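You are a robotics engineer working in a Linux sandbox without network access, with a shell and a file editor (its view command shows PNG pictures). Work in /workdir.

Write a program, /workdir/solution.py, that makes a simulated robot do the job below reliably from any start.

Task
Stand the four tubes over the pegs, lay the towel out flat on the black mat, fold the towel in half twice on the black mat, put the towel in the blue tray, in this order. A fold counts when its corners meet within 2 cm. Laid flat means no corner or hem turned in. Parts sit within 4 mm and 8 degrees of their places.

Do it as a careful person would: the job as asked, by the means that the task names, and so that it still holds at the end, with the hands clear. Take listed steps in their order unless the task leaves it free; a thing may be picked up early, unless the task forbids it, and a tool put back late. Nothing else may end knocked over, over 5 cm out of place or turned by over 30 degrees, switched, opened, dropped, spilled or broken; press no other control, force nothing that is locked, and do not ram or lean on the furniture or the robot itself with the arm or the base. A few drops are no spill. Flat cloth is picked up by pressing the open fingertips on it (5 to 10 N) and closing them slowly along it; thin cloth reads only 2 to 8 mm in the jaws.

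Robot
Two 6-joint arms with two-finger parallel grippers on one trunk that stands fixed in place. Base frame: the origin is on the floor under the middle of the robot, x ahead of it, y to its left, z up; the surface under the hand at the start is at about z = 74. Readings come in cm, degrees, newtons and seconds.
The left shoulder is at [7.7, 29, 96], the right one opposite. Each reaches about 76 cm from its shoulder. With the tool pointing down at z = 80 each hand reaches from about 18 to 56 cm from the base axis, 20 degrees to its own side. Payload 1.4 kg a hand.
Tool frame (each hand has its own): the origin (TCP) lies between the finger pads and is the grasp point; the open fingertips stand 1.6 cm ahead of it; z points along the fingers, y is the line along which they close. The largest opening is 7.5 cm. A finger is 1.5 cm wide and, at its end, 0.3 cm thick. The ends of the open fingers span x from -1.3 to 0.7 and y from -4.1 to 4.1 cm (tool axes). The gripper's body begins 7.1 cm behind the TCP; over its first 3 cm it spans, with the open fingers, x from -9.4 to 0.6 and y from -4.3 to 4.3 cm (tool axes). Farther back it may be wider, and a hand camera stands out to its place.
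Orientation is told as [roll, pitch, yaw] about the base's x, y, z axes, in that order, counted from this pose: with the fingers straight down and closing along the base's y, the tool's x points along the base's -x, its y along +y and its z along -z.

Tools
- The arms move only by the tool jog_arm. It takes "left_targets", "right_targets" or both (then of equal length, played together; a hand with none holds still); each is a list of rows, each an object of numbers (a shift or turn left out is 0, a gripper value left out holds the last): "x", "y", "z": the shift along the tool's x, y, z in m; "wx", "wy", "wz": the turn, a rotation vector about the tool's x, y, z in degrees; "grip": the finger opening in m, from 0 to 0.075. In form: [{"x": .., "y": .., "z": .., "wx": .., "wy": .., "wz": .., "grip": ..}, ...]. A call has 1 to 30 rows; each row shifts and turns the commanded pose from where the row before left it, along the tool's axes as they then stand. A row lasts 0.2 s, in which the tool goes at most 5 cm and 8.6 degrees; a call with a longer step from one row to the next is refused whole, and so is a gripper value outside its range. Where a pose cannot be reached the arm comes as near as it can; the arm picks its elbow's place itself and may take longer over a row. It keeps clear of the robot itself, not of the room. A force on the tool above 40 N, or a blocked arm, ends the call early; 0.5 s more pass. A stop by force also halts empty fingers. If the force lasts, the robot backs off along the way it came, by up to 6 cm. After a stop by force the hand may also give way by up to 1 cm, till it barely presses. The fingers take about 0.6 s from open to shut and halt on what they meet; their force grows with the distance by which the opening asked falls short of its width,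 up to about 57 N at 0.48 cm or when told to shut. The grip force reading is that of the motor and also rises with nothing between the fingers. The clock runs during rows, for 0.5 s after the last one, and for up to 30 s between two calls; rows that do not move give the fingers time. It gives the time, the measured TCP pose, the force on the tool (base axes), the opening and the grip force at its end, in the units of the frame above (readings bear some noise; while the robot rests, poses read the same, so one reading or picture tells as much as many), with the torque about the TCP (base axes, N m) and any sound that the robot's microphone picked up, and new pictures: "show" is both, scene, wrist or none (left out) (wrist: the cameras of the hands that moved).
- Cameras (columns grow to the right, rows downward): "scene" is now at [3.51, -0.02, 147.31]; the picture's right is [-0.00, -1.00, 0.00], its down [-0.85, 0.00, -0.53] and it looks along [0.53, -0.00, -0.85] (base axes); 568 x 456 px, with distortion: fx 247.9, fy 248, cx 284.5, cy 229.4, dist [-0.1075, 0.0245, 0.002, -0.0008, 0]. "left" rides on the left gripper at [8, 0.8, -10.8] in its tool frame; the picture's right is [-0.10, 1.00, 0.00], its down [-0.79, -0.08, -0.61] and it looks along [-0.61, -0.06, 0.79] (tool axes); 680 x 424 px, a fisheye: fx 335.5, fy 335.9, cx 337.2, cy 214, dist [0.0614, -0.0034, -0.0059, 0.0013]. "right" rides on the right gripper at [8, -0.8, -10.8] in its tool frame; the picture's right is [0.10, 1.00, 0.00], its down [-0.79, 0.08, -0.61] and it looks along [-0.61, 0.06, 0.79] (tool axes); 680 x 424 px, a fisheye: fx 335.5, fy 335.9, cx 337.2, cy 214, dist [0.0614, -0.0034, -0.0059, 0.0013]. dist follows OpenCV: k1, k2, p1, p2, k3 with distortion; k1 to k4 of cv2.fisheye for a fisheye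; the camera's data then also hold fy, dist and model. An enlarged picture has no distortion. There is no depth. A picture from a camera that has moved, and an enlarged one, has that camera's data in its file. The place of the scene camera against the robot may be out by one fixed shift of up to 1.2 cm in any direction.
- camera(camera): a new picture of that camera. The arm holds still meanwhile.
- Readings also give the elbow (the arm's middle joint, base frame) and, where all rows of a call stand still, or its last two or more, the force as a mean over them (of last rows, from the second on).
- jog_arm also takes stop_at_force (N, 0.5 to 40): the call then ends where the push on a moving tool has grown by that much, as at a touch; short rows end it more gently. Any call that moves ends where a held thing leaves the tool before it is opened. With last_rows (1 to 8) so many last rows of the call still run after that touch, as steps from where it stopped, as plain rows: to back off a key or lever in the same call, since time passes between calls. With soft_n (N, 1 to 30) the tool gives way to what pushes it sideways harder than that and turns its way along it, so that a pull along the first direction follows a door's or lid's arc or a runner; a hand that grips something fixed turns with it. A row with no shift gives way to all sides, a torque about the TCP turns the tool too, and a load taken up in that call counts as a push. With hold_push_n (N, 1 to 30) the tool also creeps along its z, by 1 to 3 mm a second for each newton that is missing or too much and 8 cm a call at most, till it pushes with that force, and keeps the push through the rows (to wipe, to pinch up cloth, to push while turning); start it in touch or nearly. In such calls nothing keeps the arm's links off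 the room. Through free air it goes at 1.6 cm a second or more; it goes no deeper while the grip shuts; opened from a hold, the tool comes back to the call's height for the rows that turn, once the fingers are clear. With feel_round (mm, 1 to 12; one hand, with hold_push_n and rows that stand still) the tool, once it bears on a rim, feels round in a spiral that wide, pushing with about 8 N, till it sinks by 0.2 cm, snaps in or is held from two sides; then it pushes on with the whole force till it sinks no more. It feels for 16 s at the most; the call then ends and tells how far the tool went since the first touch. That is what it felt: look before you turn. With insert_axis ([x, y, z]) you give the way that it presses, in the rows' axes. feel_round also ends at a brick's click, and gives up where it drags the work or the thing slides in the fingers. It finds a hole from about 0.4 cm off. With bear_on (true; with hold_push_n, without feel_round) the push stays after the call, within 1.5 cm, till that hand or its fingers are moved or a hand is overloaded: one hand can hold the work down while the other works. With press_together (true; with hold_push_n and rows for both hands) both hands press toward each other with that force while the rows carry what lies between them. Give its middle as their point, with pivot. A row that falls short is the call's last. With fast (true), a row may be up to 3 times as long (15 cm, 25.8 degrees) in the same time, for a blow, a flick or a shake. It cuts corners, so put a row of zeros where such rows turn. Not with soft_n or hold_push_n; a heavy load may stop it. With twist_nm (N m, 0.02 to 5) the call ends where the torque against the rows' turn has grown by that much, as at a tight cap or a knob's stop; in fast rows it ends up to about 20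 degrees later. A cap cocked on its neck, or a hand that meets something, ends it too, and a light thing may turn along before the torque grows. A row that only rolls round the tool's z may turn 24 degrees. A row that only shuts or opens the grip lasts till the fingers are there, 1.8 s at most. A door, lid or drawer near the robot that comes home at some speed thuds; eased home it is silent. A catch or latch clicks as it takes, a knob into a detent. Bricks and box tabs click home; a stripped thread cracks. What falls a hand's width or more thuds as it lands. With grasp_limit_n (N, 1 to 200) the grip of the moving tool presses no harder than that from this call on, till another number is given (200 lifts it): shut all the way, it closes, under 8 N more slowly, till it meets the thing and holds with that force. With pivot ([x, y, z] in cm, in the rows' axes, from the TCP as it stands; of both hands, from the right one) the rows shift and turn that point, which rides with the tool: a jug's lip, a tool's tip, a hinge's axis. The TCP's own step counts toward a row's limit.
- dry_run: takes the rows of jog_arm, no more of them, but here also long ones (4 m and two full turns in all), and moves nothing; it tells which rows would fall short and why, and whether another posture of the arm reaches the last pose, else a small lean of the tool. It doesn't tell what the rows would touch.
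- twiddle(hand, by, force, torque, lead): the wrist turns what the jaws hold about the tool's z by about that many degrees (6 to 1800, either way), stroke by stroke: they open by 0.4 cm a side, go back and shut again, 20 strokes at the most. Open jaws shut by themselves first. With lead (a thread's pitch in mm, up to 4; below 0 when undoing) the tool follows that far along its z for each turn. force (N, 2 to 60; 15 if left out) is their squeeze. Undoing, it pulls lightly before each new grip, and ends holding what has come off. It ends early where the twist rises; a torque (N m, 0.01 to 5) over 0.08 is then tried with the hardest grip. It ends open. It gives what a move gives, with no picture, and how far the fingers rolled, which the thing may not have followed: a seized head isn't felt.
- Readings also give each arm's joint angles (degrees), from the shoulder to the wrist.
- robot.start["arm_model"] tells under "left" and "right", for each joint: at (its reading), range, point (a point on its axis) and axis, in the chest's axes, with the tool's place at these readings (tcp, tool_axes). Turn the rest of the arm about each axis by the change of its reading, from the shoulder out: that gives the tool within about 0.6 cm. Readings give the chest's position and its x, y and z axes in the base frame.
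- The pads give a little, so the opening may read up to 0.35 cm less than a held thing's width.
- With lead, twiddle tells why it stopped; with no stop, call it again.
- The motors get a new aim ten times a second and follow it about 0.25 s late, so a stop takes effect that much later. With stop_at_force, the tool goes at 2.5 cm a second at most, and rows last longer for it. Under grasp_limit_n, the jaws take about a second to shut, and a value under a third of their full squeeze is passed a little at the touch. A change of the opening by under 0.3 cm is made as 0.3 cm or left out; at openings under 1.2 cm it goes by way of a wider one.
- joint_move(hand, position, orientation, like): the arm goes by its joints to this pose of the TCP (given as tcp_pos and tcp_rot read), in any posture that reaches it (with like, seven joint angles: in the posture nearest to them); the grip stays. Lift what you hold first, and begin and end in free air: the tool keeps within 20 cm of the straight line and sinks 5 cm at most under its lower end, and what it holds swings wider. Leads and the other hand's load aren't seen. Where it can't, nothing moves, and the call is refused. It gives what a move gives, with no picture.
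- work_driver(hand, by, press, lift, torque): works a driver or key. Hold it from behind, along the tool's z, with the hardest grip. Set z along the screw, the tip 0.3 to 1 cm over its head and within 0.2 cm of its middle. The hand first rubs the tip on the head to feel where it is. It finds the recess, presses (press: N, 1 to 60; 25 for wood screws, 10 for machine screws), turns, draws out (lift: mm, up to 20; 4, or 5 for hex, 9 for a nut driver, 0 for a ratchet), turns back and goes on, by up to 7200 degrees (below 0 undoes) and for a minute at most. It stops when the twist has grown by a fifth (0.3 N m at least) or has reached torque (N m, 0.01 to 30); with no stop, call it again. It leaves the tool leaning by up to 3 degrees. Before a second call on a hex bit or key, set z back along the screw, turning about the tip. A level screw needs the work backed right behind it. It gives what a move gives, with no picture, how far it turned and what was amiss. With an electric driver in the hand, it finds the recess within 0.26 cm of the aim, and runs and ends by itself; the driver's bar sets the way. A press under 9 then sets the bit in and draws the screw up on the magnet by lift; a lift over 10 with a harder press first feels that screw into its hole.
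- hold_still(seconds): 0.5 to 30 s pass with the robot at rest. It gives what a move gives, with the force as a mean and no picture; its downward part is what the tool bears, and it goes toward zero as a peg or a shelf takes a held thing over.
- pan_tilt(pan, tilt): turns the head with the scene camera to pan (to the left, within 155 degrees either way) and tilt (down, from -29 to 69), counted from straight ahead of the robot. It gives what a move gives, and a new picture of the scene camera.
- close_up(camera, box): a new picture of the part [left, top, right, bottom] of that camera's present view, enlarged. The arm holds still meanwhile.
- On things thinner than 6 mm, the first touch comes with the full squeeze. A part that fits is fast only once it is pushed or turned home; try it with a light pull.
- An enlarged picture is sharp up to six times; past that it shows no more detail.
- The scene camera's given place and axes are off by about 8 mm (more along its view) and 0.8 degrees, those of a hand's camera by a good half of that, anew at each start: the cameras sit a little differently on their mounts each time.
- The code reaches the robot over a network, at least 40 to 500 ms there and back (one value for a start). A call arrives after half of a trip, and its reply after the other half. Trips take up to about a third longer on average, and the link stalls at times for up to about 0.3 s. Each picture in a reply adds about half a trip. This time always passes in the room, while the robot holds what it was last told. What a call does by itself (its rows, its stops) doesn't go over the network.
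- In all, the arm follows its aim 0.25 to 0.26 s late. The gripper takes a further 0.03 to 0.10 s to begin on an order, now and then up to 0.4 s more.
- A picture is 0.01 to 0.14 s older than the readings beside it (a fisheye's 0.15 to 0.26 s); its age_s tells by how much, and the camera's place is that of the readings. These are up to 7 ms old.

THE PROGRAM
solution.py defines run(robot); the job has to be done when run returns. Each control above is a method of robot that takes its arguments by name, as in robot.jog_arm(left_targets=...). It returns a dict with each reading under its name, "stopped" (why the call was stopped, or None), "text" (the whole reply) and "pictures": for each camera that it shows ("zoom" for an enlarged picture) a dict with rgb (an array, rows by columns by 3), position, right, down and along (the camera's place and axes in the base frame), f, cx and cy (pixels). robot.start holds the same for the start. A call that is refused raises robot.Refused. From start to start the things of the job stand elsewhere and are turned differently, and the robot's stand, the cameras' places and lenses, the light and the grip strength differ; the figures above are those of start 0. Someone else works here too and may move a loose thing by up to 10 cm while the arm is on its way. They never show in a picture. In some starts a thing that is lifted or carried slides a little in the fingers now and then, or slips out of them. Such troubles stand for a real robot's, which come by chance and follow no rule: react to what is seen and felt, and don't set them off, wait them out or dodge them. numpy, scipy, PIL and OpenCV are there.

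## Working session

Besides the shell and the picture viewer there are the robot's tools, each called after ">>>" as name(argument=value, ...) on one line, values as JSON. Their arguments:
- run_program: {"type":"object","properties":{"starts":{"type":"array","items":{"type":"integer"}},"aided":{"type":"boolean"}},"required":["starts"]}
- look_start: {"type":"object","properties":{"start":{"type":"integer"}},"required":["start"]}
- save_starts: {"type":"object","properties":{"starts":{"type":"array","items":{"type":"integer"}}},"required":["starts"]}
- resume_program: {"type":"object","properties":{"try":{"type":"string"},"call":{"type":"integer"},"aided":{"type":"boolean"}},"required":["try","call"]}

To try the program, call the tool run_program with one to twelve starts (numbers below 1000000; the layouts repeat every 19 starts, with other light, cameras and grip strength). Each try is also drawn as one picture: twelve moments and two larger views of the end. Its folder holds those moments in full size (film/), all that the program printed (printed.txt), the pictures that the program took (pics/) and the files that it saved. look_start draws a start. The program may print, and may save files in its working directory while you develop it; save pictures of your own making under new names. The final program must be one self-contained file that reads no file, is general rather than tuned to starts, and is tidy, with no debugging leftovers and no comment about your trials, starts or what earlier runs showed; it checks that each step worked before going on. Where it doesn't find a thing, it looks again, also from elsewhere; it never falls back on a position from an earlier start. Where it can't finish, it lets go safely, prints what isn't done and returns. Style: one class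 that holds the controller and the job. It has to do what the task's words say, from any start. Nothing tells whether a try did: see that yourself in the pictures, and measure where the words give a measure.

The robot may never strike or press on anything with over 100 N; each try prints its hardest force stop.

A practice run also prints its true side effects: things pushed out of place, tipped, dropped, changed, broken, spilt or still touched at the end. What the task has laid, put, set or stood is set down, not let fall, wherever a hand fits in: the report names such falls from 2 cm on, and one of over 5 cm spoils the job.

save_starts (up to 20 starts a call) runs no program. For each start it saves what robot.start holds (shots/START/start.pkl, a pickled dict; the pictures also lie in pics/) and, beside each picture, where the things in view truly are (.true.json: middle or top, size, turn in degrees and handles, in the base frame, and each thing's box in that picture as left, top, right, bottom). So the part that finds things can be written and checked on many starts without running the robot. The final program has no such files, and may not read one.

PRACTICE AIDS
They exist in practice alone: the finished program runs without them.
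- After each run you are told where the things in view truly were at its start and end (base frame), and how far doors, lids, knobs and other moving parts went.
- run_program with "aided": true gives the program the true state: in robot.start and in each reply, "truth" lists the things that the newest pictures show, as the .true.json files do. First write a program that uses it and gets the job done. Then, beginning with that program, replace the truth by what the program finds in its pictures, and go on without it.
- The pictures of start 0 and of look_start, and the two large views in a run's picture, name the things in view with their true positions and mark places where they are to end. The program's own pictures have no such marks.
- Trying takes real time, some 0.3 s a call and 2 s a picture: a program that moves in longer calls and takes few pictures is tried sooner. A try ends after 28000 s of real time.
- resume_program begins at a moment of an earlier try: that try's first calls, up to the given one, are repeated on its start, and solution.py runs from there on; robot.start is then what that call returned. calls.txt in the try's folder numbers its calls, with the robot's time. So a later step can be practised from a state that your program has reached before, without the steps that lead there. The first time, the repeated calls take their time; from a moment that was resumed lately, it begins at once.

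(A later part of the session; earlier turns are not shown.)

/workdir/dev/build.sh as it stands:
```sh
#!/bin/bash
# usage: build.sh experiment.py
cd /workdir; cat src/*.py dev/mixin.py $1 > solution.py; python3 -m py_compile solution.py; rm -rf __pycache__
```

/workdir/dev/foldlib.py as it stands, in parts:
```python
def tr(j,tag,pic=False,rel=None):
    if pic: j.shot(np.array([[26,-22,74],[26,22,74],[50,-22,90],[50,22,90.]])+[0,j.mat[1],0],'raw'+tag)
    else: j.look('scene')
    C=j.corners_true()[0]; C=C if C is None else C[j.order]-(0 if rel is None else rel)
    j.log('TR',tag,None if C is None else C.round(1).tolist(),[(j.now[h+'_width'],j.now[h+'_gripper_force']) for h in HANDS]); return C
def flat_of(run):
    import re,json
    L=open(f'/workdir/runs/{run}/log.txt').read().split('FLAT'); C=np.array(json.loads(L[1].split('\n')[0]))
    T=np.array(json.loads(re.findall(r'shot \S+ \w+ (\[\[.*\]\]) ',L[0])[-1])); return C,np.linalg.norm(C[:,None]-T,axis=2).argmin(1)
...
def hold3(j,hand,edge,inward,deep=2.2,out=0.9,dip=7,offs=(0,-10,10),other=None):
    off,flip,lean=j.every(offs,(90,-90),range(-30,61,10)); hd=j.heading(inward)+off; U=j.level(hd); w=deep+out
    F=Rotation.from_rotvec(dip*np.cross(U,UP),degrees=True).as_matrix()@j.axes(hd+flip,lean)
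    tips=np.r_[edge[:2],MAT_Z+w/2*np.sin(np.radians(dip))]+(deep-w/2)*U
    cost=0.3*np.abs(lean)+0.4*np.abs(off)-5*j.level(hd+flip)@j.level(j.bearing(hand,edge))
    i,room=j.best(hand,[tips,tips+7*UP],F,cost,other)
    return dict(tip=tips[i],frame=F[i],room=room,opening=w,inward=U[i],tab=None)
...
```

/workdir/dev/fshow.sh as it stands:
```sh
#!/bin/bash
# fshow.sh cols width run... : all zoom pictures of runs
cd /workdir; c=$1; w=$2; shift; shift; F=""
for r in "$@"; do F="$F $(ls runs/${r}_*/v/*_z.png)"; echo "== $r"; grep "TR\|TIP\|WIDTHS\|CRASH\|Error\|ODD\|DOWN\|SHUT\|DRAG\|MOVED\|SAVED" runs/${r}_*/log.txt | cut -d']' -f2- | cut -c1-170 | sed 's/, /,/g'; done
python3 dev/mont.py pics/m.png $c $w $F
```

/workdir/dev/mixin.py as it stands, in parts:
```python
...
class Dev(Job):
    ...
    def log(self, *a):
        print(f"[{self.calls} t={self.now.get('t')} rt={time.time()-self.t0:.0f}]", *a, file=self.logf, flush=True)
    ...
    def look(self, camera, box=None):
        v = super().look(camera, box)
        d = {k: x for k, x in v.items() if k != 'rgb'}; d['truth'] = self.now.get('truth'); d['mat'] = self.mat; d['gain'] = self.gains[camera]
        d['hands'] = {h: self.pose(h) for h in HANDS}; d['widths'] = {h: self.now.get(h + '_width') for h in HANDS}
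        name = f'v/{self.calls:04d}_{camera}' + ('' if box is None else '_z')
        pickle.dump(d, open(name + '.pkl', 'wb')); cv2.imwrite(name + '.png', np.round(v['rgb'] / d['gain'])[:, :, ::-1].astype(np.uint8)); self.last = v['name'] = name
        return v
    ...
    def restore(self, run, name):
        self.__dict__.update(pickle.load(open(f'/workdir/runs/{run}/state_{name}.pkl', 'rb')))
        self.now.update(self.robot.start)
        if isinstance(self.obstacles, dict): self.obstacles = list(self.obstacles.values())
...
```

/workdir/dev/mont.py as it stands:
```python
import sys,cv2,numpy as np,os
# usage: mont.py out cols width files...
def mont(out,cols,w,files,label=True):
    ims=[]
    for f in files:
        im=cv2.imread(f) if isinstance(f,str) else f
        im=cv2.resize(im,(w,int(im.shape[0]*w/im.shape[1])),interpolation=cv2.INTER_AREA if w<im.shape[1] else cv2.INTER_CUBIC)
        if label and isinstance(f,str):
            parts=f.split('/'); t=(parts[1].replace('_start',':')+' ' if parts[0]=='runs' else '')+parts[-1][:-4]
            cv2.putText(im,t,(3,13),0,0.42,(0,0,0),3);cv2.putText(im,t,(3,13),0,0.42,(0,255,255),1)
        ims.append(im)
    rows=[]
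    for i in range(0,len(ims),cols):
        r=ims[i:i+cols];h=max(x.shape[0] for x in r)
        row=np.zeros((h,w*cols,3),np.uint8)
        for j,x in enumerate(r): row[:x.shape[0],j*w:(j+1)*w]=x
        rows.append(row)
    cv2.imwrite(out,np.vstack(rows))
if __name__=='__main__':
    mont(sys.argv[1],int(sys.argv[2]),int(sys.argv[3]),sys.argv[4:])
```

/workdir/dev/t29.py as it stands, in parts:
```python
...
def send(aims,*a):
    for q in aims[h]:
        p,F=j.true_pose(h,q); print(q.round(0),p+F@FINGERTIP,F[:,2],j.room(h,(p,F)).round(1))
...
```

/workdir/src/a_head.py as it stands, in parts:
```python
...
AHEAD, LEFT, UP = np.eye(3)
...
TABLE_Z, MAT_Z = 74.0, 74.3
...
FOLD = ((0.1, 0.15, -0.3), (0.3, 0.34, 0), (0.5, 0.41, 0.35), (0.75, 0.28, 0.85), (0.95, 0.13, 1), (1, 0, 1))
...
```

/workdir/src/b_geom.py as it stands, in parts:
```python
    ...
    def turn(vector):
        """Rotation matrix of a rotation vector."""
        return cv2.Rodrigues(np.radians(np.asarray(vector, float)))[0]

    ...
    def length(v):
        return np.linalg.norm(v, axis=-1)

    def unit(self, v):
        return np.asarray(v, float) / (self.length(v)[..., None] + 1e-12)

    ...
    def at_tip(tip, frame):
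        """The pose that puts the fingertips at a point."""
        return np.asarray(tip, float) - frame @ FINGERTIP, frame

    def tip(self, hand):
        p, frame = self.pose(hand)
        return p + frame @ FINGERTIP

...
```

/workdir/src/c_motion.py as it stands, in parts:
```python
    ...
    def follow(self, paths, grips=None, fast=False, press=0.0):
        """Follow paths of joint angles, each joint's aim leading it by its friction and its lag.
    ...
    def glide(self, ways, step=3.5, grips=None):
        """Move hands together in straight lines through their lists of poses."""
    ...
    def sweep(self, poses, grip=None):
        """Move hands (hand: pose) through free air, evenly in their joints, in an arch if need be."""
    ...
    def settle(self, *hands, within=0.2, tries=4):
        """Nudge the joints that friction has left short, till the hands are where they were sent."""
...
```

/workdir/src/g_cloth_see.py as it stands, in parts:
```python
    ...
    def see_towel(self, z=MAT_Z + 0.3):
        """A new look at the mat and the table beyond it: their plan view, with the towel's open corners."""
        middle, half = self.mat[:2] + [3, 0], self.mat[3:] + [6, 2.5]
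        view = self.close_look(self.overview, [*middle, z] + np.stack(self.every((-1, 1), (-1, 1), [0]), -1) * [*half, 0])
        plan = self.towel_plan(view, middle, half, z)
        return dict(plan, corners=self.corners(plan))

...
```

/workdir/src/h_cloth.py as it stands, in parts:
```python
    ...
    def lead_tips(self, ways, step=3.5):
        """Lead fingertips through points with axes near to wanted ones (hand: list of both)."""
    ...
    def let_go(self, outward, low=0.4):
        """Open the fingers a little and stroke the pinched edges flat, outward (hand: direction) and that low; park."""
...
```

>>> resume_program(try="065_start45", call=227, aided=true)

```text
start 45: the program ran to its end; ended at 424 s after 18 calls; force stops 0; side effects: gc cloth is still touched; picture: runs/074_start45/film.png
truly, at the start (base frame, cm): peg drainer middle [55.0, -24.6, 76.5], turned -86.0 degrees; rinsed tube middle [61.5, -34.4, 77.3], turned -159.0 degrees; rinsed tube middle [44.9, -22.8, 77.3], turned 165.0 degrees; rinsed tube middle [37.8, -25.8, 77.3], turned -52.0 degrees; rinsed tube middle [35.7, -33.3, 77.3], turned -124.0 degrees; towel middle [55.4, 40.7, 75.9], its own corners [[50.9, 46.1, 77.2], [50.3, 31.8, 74.5], [63.6, 32.1, 74.5], [62.6, 49.1, 74.8]], 30% lying open; black mat top [43.0, 3.5, 74.3], turned -90.0 degrees; tray top [33.5, 39.2, 74.4], turned -93.0 degrees; blue tray middle [33.5, 39.2, 75.1], turned -93.0 degrees; low tub middle [55.8, 40.6, 76.0], turned -88.0 degrees
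truly, at the end (base frame, cm): peg drainer middle [55.0, -24.6, 76.5], turned -86.0 degrees; rinsed tube middle [61.5, -34.4, 77.3], turned -159.0 degrees; rinsed tube middle [44.9, -22.8, 77.3], turned 165.0 degrees; rinsed tube middle [37.8, -25.8, 77.3], turned -52.0 degrees; rinsed tube middle [35.7, -33.3, 77.3], turned -124.0 degrees; towel middle [21.9, -24.8, 80.4], its own corners [[15.0, -38.7, 77.0], [29.6, -9.4, 74.9], [18.3, -12.2, 72.1], [17.1, -36.8, 93.4]], 29% lying open; black mat top [43.0, 3.5, 74.3], turned -90.0 degrees; tray top [33.5, 39.2, 74.4], turned -93.0 degrees; blue tray middle [33.5, 39.2, 75.1], turned -93.0 degrees; low tub middle [55.8, 40.6, 76.0], turned -88.0 degrees
CRASH ValueError('attempt to get argmax of an empty sequence')
```

>>> resume_program(try="065_start45", call=227, aided=true)

```text
start 45: the program ran to its end; ended at 410 s after 9 calls; force stops 1, the hardest at 40 N; side effects: gc cloth is still touched; picture: runs/075_start45/film.png
truly, at the start (base frame, cm): peg drainer middle [55.0, -24.6, 76.5], turned -86.0 degrees; rinsed tube middle [61.5, -34.4, 77.3], turned -159.0 degrees; rinsed tube middle [44.9, -22.8, 77.3], turned 165.0 degrees; rinsed tube middle [37.8, -25.8, 77.3], turned -52.0 degrees; rinsed tube middle [35.7, -33.3, 77.3], turned -124.0 degrees; towel middle [55.4, 40.7, 75.9], its own corners [[50.9, 46.1, 77.2], [50.3, 31.8, 74.5], [63.6, 32.1, 74.5], [62.6, 49.1, 74.8]], 30% lying open; black mat top [43.0, 3.5, 74.3], turned -90.0 degrees; tray top [33.5, 39.2, 74.4], turned -93.0 degrees; blue tray middle [33.5, 39.2, 75.1], turned -93.0 degrees; low tub middle [55.8, 40.6, 76.0], turned -88.0 degrees
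truly, at the end (base frame, cm): peg drainer middle [55.0, -24.6, 76.5], turned -86.0 degrees; rinsed tube middle [61.5, -34.4, 77.3], turned -159.0 degrees; rinsed tube middle [44.9, -22.8, 77.3], turned 165.0 degrees; rinsed tube middle [37.8, -25.8, 77.3], turned -52.0 degrees; rinsed tube middle [35.7, -33.3, 77.3], turned -124.0 degrees; towel middle [35.1, 2.9, 74.6], its own corners [[30.2, -14.5, 74.9], [29.2, 19.2, 74.9], [28.9, 19.6, 75.9], [29.6, -13.3, 76.0]], 54% lying open; black mat top [43.0, 3.5, 74.3], turned -90.0 degrees; tray top [33.5, 39.2, 74.4], turned -93.0 degrees; blue tray middle [33.5, 39.2, 75.1], turned -93.0 degrees; low tub middle [55.8, 40.6, 76.0], turned -88.0 degrees
CRASH Blocked('stopped in row 2 (right hand): the force on the tool passed its limit a
```

```bash
cd /workdir; dev/fshow.sh 3 480 073 074 075; python3 dev/mont.py pics/m.png 5 380 $(for r in 073 074; do ls runs/${r}_*/v/*t_z.png; ls runs/${r}_*/v/*scene_z.png | tail -1; done; ls runs/075_*/v/*_z.png)
```

```text
== 073
 TR start [[28.5,18.6,74.9],[29.4,-15.1,74.9],[28.2,19.0,75.9],[28.8,-13.9,76.1]] [(1.5,0.1),(1.52,0.0)]
 SHUT [-0.12 -0.32] [-1.54 -0.25] 0.0 13.3
 TR lift [[-6.5,31.1,-4.5],[-5.7,-2.6,-4.5],[-6.8,31.5,-3.5],[-6.3,-1.4,-3.4]] [(1.5,0.0),(0.0,13.5)]
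 SHUT [-0.17 -0.34] [-0.95 -0.19] 0.18 26.1
 TR lift [[-2.1,30.4,-5.0],[-1.2,-3.4,-4.8],[-2.8,30.6,-4.0],[-1.1,1.0,1.7]] [(1.5,0.1),(0.18,25.7)]
 SHUT [-0.08 -0.13] [-2.09 -0.09] 0.0 8.0
 TR lift [[-7.0,0.8,-4.9],[-6.2,-33.0,-4.7],[-7.7,1.0,-3.9],[-6.4,-31.2,-3.0]] [(0.0,8.0),(1.48,0.1)]
 SHUT [-0.26 -0.16] [-2.07 -0.14] 0.0 6.1
 TR lift [[-2.9,1.4,-5.2],[-2.1,-32.3,-5.0],[-3.8,1.7,-4.2],[-2.3,-30.5,-3.3]] [(0.0,6.5),(1.48,0.0)]
== 074
 TR start [[28.5,18.6,74.9],[29.4,-15.1,74.9],[28.2,19.0,75.9],[28.8,-13.9,76.1]] [(1.5,0.1),(1.52,0.0)]
 SHUT [-0.36 -0.51] [-2.02 -0.34] 0.06 60.0
 TR lift [[-5.9,31.9,-4.5],[-5.5,-1.8,-4.8],[-8.1,31.1,-5.4],[-4.9,-1.4,-0.2]] [(1.5,0.0),(0.0,47.2)]
 CRASH Traceback (most recent call last):
ValueError: attempt to get argmax of an empty sequence
== 075
 TR start [[28.5,18.6,74.9],[29.4,-15.1,74.9],[28.2,19.0,75.9],[28.8,-13.9,76.1]] [(1.5,0.1),(1.52,0.0)]
 ODD jog_arm {'stopped': 'stopped in row 2 (right hand): the force on the tool passed its limit at 40 N (the readings are from after the stop); the commanded pose is now 
 CRASH Traceback (most recent call last):
```

View /workdir/pics/m.png

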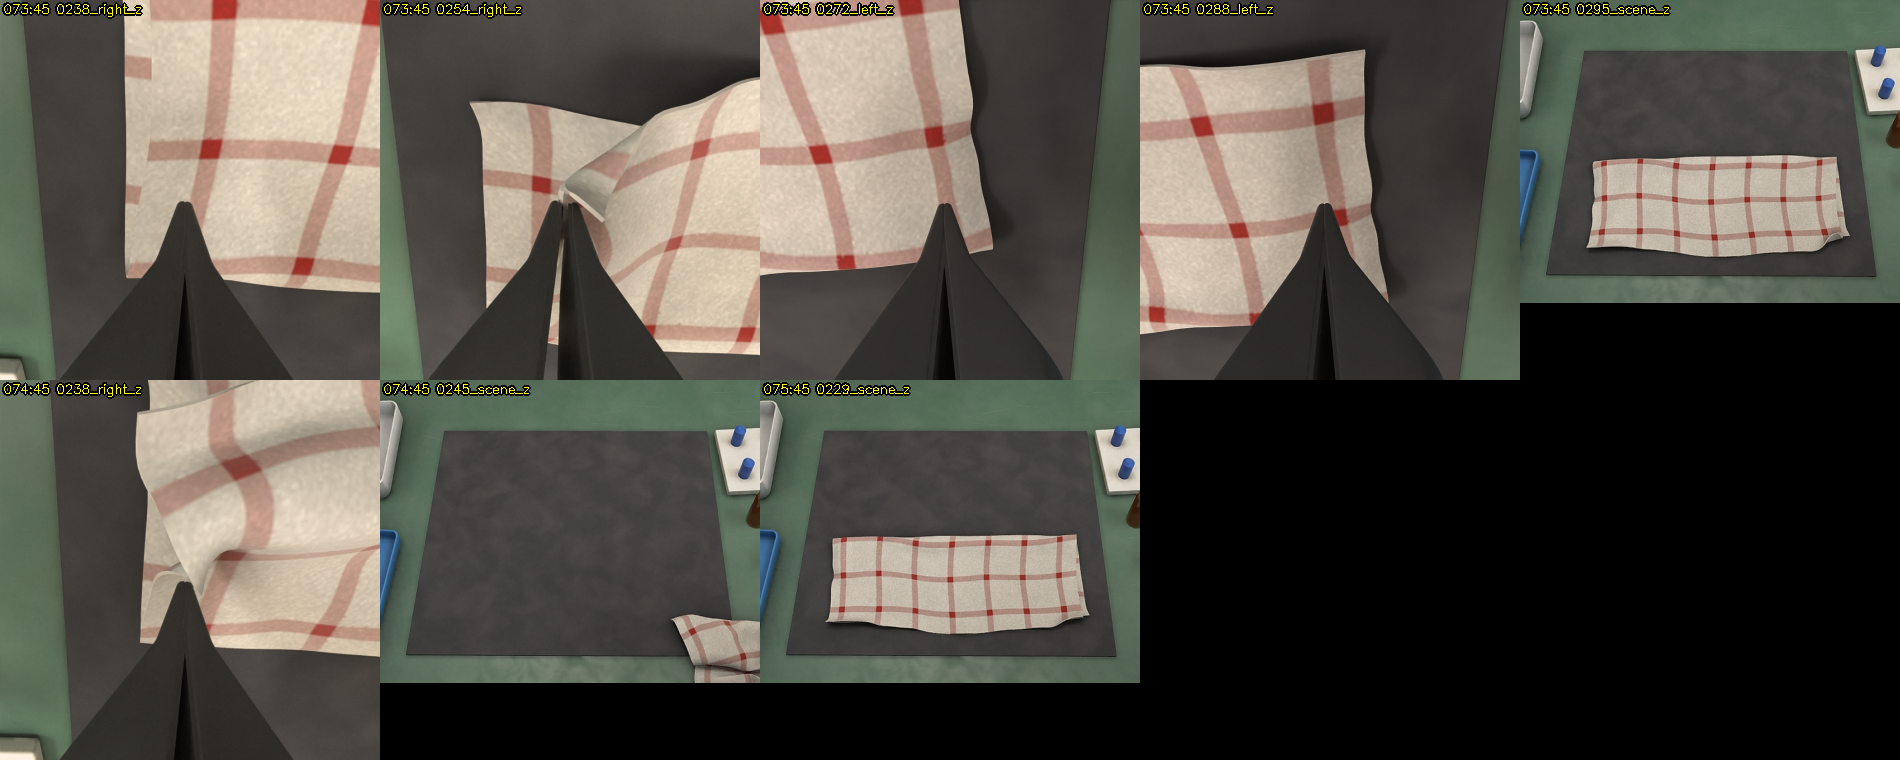

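```bash
cd /workdir; cat >> dev/foldlib.py <<'E'
def creases(j,plan):
    P=plan['grid'][plan['cloth']]; out=[]
    for s in (1,-1):
        Q=P[P[:,1]*s>(P[:,1]*s).max()-3]; x=np.percentile(Q[:,0],98); Q=P[abs(P[:,0]-x+1.2)<0.4]; out.append(np.r_[x,Q[np.argmax(Q[:,1]*s),1],MAT_Z])
    return out
def pinch5(j,holds,force=8):
    above=lambda z:{h:j.at_tip(H['tip']+z*UP,H['frame']) for h,H in holds.items()}; w=max(H['opening'] for H in holds.values()); F=lambda:[np.array(j.now[h+'_contact_force']) for h in holds]
    j.sweep(above(7),grip=w); j.glide({h:[p] for h,p in above(1.4).items()},step=2.5); j.settle(*holds,within=0.25,tries=3); a=F()
    j.glide({h:[p] for h,p in above(0).items()},step=0.7); b=F(); j.follow({h:[j.goal[h]] for h in holds},press=force); j.log('DOWN',[j.tip(h)-H['tip'] for h,H in holds.items()],a,b,F())
    ws=np.r_[np.arange(w-0.33,0.8,-0.33),0,0]; j.send({h:[j.sent[h]]*len(ws) for h in holds},dict.fromkeys(holds,ws))
    j.tabs.update({h:H['tab'] for h,H in holds.items()})
    for h,H in holds.items(): j.log('SHUT',j.tip(h)-H['tip'],j.now[h+'_width'],j.now[h+'_gripper_force'],F())
    j.glide({h:[j.at_tip(j.tip(h)+2*UP,H['frame'])] for h,H in holds.items()},step=1.5)
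def foldC(j,h,a,b,ref,inset=1.3,bulge=-6,lift=1,step=2,when=(0,.3,.75,1),shape=FOLD):
    along=j.unit(b-a); H=hold3(j,h,a-inset*AHEAD,along,2.6,0.8,dip=2); pinch5(j,{h:H}); way=b-inset*AHEAD-2.2*along-H['tip']; way[2]=0; L=j.length(way); j.look(h,[220,90,460,250])
    Q=[(H['tip']+s*way+max(lift*z*L,1.4)*UP+bulge*np.interp(s,when,[0,1,1,0])*AHEAD,j.turn(t*10*np.cross(UP,along))@H['frame']) for s,z,t in shape]
    j.lead_tips({h:Q[:3]},step); tr(j,'top',1,ref); j.lead_tips({h:Q[3:4]},step); tr(j,'low',1,ref); j.lead_tips({h:Q[4:]},step); tr(j,'end',1,ref); j.let_go({h:along},1.1); tr(j,'wiped',0,ref); j.see_towel()
E
cat dev/foldlib.py > dev/e33.py; cat >> dev/e33.py <<'E'
def main(j):
    run='065_start45'; j.restore(run,'fold1'); C,j.order=flat_of(run); A=tr(j,'start'); A[:,2]=MAT_Z; k=j.run_no-76
    l,r=creases(j,j.see_towel())
    foldC(j,'right',r,l,A[0],**[dict(),dict(bulge=0),dict(bulge=-10,lift=0.9)][k])
E
dev/build.sh dev/e33.py
```

```text
(no output)
```

>>> resume_program(try="065_start45", call=227, aided=true)

```text
start 45: the program ran to its end; ended at 442 s after 22 calls; force stops 0; side effects: none; picture: runs/076_start45/film.png
truly, at the start (base frame, cm): peg drainer middle [55.0, -24.6, 76.5], turned -86.0 degrees; rinsed tube middle [61.5, -34.4, 77.3], turned -159.0 degrees; rinsed tube middle [44.9, -22.8, 77.3], turned 165.0 degrees; rinsed tube middle [37.8, -25.8, 77.3], turned -52.0 degrees; rinsed tube middle [35.7, -33.3, 77.3], turned -124.0 degrees; towel middle [55.4, 40.7, 75.9], its own corners [[50.9, 46.1, 77.2], [50.3, 31.8, 74.5], [63.6, 32.1, 74.5], [62.6, 49.1, 74.8]], 30% lying open; black mat top [43.0, 3.5, 74.3], turned -90.0 degrees; tray top [33.5, 39.2, 74.4], turned -93.0 degrees; blue tray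 middle [33.5, 39.2, 75.1], turned -93.0 degrees; low tub middle [55.8, 40.6, 76.0], turned -88.0 degrees
truly, at the end (base frame, cm): peg drainer middle [55.0, -24.6, 76.5], turned -86.0 degrees; rinsed tube middle [61.5, -34.4, 77.3], turned -159.0 degrees; rinsed tube middle [44.9, -22.8, 77.3], turned 165.0 degrees; rinsed tube middle [37.8, -25.8, 77.3], turned -52.0 degrees; rinsed tube middle [35.7, -33.3, 77.3], turned -124.0 degrees; towel middle [35.6, 12.8, 75.3], its own corners [[34.2, 14.2, 77.3], [29.8, 18.3, 74.9], [29.5, 19.0, 75.3], [35.2, 15.2, 79.0]], 26% lying open; black mat top [43.0, 3.5, 74.3], turned -90.0 degrees; tray top [33.5, 39.2, 74.4], turned -93.0 degrees; blue tray middle [33.5, 39.2, 75.1], turned -93.0 degrees; low tub middle [55.8, 40.6, 76.0], turned -88.0 degrees
```

>>> resume_program(try="065_start45", call=227, aided=true)

```text
start 45: the program ran to its end; ended at 441 s after 22 calls; force stops 0; side effects: none; picture: runs/077_start45/film.png
truly, at the start (base frame, cm): peg drainer middle [55.0, -24.6, 76.5], turned -86.0 degrees; rinsed tube middle [61.5, -34.4, 77.3], turned -159.0 degrees; rinsed tube middle [44.9, -22.8, 77.3], turned 165.0 degrees; rinsed tube middle [37.8, -25.8, 77.3], turned -52.0 degrees; rinsed tube middle [35.7, -33.3, 77.3], turned -124.0 degrees; towel middle [55.4, 40.7, 75.9], its own corners [[50.9, 46.1, 77.2], [50.3, 31.8, 74.5], [63.6, 32.1, 74.5], [62.6, 49.1, 74.8]], 30% lying open; black mat top [43.0, 3.5, 74.3], turned -90.0 degrees; tray top [33.5, 39.2, 74.4], turned -93.0 degrees; blue tray middle [33.5, 39.2, 75.1], turned -93.0 degrees; low tub middle [55.8, 40.6, 76.0], turned -88.0 degrees
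truly, at the end (base frame, cm): peg drainer middle [55.0, -24.6, 76.5], turned -86.0 degrees; rinsed tube middle [61.5, -34.4, 77.3], turned -159.0 degrees; rinsed tube middle [44.9, -22.8, 77.3], turned 165.0 degrees; rinsed tube middle [37.8, -25.8, 77.3], turned -52.0 degrees; rinsed tube middle [35.7, -33.3, 77.3], turned -124.0 degrees; towel middle [36.0, 11.6, 75.2], its own corners [[40.8, 12.6, 76.6], [29.9, 18.3, 75.1], [29.7, 18.8, 75.6], [39.3, 13.2, 78.5]], 25% lying open; black mat top [43.0, 3.5, 74.3], turned -90.0 degrees; tray top [33.5, 39.2, 74.4], turned -93.0 degrees; blue tray middle [33.5, 39.2, 75.1], turned -93.0 degrees; low tub middle [55.8, 40.6, 76.0], turned -88.0 degrees
```

>>> resume_program(try="065_start45", call=227, aided=true)

```text
start 45: the program ran to its end; ended at 438 s after 22 calls; force stops 0; side effects: none; picture: runs/078_start45/film.png
truly, at the start (base frame, cm): peg drainer middle [55.0, -24.6, 76.5], turned -86.0 degrees; rinsed tube middle [61.5, -34.4, 77.3], turned -159.0 degrees; rinsed tube middle [44.9, -22.8, 77.3], turned 165.0 degrees; rinsed tube middle [37.8, -25.8, 77.3], turned -52.0 degrees; rinsed tube middle [35.7, -33.3, 77.3], turned -124.0 degrees; towel middle [55.4, 40.7, 75.9], its own corners [[50.9, 46.1, 77.2], [50.3, 31.8, 74.5], [63.6, 32.1, 74.5], [62.6, 49.1, 74.8]], 30% lying open; black mat top [43.0, 3.5, 74.3], turned -90.0 degrees; tray top [33.5, 39.2, 74.4], turned -93.0 degrees; blue tray middle [33.5, 39.2, 75.1], turned -93.0 degrees; low tub middle [55.8, 40.6, 76.0], turned -88.0 degrees
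truly, at the end (base frame, cm): peg drainer middle [55.0, -24.6, 76.5], turned -86.0 degrees; rinsed tube middle [61.5, -34.4, 77.3], turned -159.0 degrees; rinsed tube middle [44.9, -22.8, 77.3], turned 165.0 degrees; rinsed tube middle [37.8, -25.8, 77.3], turned -52.0 degrees; rinsed tube middle [35.7, -33.3, 77.3], turned -124.0 degrees; towel middle [35.5, 12.5, 75.3], its own corners [[31.3, 20.1, 75.3], [30.4, 18.3, 74.8], [30.1, 19.0, 75.3], [29.3, 20.7, 74.4]], 27% lying open; black mat top [43.0, 3.5, 74.3], turned -90.0 degrees; tray top [33.5, 39.2, 74.4], turned -93.0 degrees; blue tray middle [33.5, 39.2, 75.1], turned -93.0 degrees; low tub middle [55.8, 40.6, 76.0], turned -88.0 degrees
```

```bash
cd /workdir; dev/fshow.sh 3 480 076 077 078 | grep -v "TR start"; python3 dev/mont.py pics/m.png 5 380 $(for r in 076 077 078; do ls runs/${r}_*/v/*_z.png | tail -5; done)
```

```text
== 076
 DOWN [array([-0.47,-0.08,-0.43])] [array([-8.4,-2. , 2. ])] [array([-2.3,-0.1, 3.6])] [array([ 0.1, 1. ,11.3])]
 SHUT [-0.41  0.65 -0.34] 0.4 12.0 [array([ 0.7, 0.8,11.6])]
 TR top [[0.5,-0.9,0.5],[1.2,-23.9,11.5],[0.2,-0.6,1.5],[-0.2,-23.6,12.3]] [(1.5,0.0),(0.32,7.1)]
 TR low [[0.5,-0.9,0.5],[1.4,-14.7,5.2],[0.2,-0.6,1.4],[2.0,-15.6,6.9]] [(1.5,0.0),(0.32,7.2)]
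 TR end [[0.5,-0.9,0.5],[4.2,-6.4,2.9],[-0.0,-0.6,1.2],[6.3,-6.3,5.2]] [(1.5,0.1),(0.3,6.7)]
 TR wiped [[0.6,-0.9,0.6],[5.0,-5.0,3.0],[0.3,-0.2,1.0],[6.0,-4.0,4.7]] [(1.5,0.1),(1.5,0.1)]
== 077
 DOWN [array([-0.47,-0.08,-0.43])] [array([-8.4,-2. , 2. ])] [array([-2.3,-0.1, 3.6])] [array([ 0.1, 1. ,11.3])]
 SHUT [-0.41  0.65 -0.34] 0.4 12.0 [array([ 0.7, 0.8,11.6])]
 TR top [[0.6,-0.9,0.6],[11.2,-21.5,8.2],[0.3,-0.6,1.5],[9.2,-22.8,9.2]] [(1.5,0.0),(0.32,7.1)]
 TR low [[0.6,-0.9,0.6],[11.1,-14.8,5.5],[0.3,-0.6,1.5],[8.8,-15.7,6.5]] [(1.5,0.0),(0.3,7.1)]
 TR end [[0.6,-0.9,0.6],[10.9,-9.1,2.6],[0.1,-0.6,1.4],[9.8,-8.6,4.2]] [(1.5,0.1),(0.3,6.7)]
 TR wiped [[0.7,-0.9,0.8],[11.6,-6.7,2.3],[0.5,-0.4,1.3],[10.1,-6.1,4.2]] [(1.5,0.0),(1.5,0.0)]
== 078
 DOWN [array([-0.24,-0.01,-0.46])] [array([-8.2,-2.2, 2.1])] [array([0. ,0.8,3. ])] [array([ 0.8, 0.7,10.8])]
 SHUT [-0.63  0.09  0.03] 0.24 60.0 [array([ 1.5, 2.1,12.8])]
 TR top [[1.2,-0.9,0.7],[-5.5,-22.1,8.0],[1.0,-0.6,1.6],[-7.1,-21.6,8.9]] [(1.5,0.1),(0.22,59.5)]
 TR low [[1.2,-0.9,0.6],[-6.2,-13.0,4.6],[1.0,-0.5,1.6],[-7.8,-12.0,5.3]] [(1.5,0.0),(0.22,60.2)]
 TR end [[1.1,-0.9,0.3],[0.9,-0.4,1.4],[0.8,-0.3,0.8],[0.1,1.3,0.1]] [(1.5,0.1),(0.22,60.4)]
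 TR wiped [[1.2,-0.9,0.5],[2.1,0.9,1.0],[0.9,-0.2,1.0],[0.1,1.5,0.1]] [(1.5,0.1),(1.52,0.1)]
```

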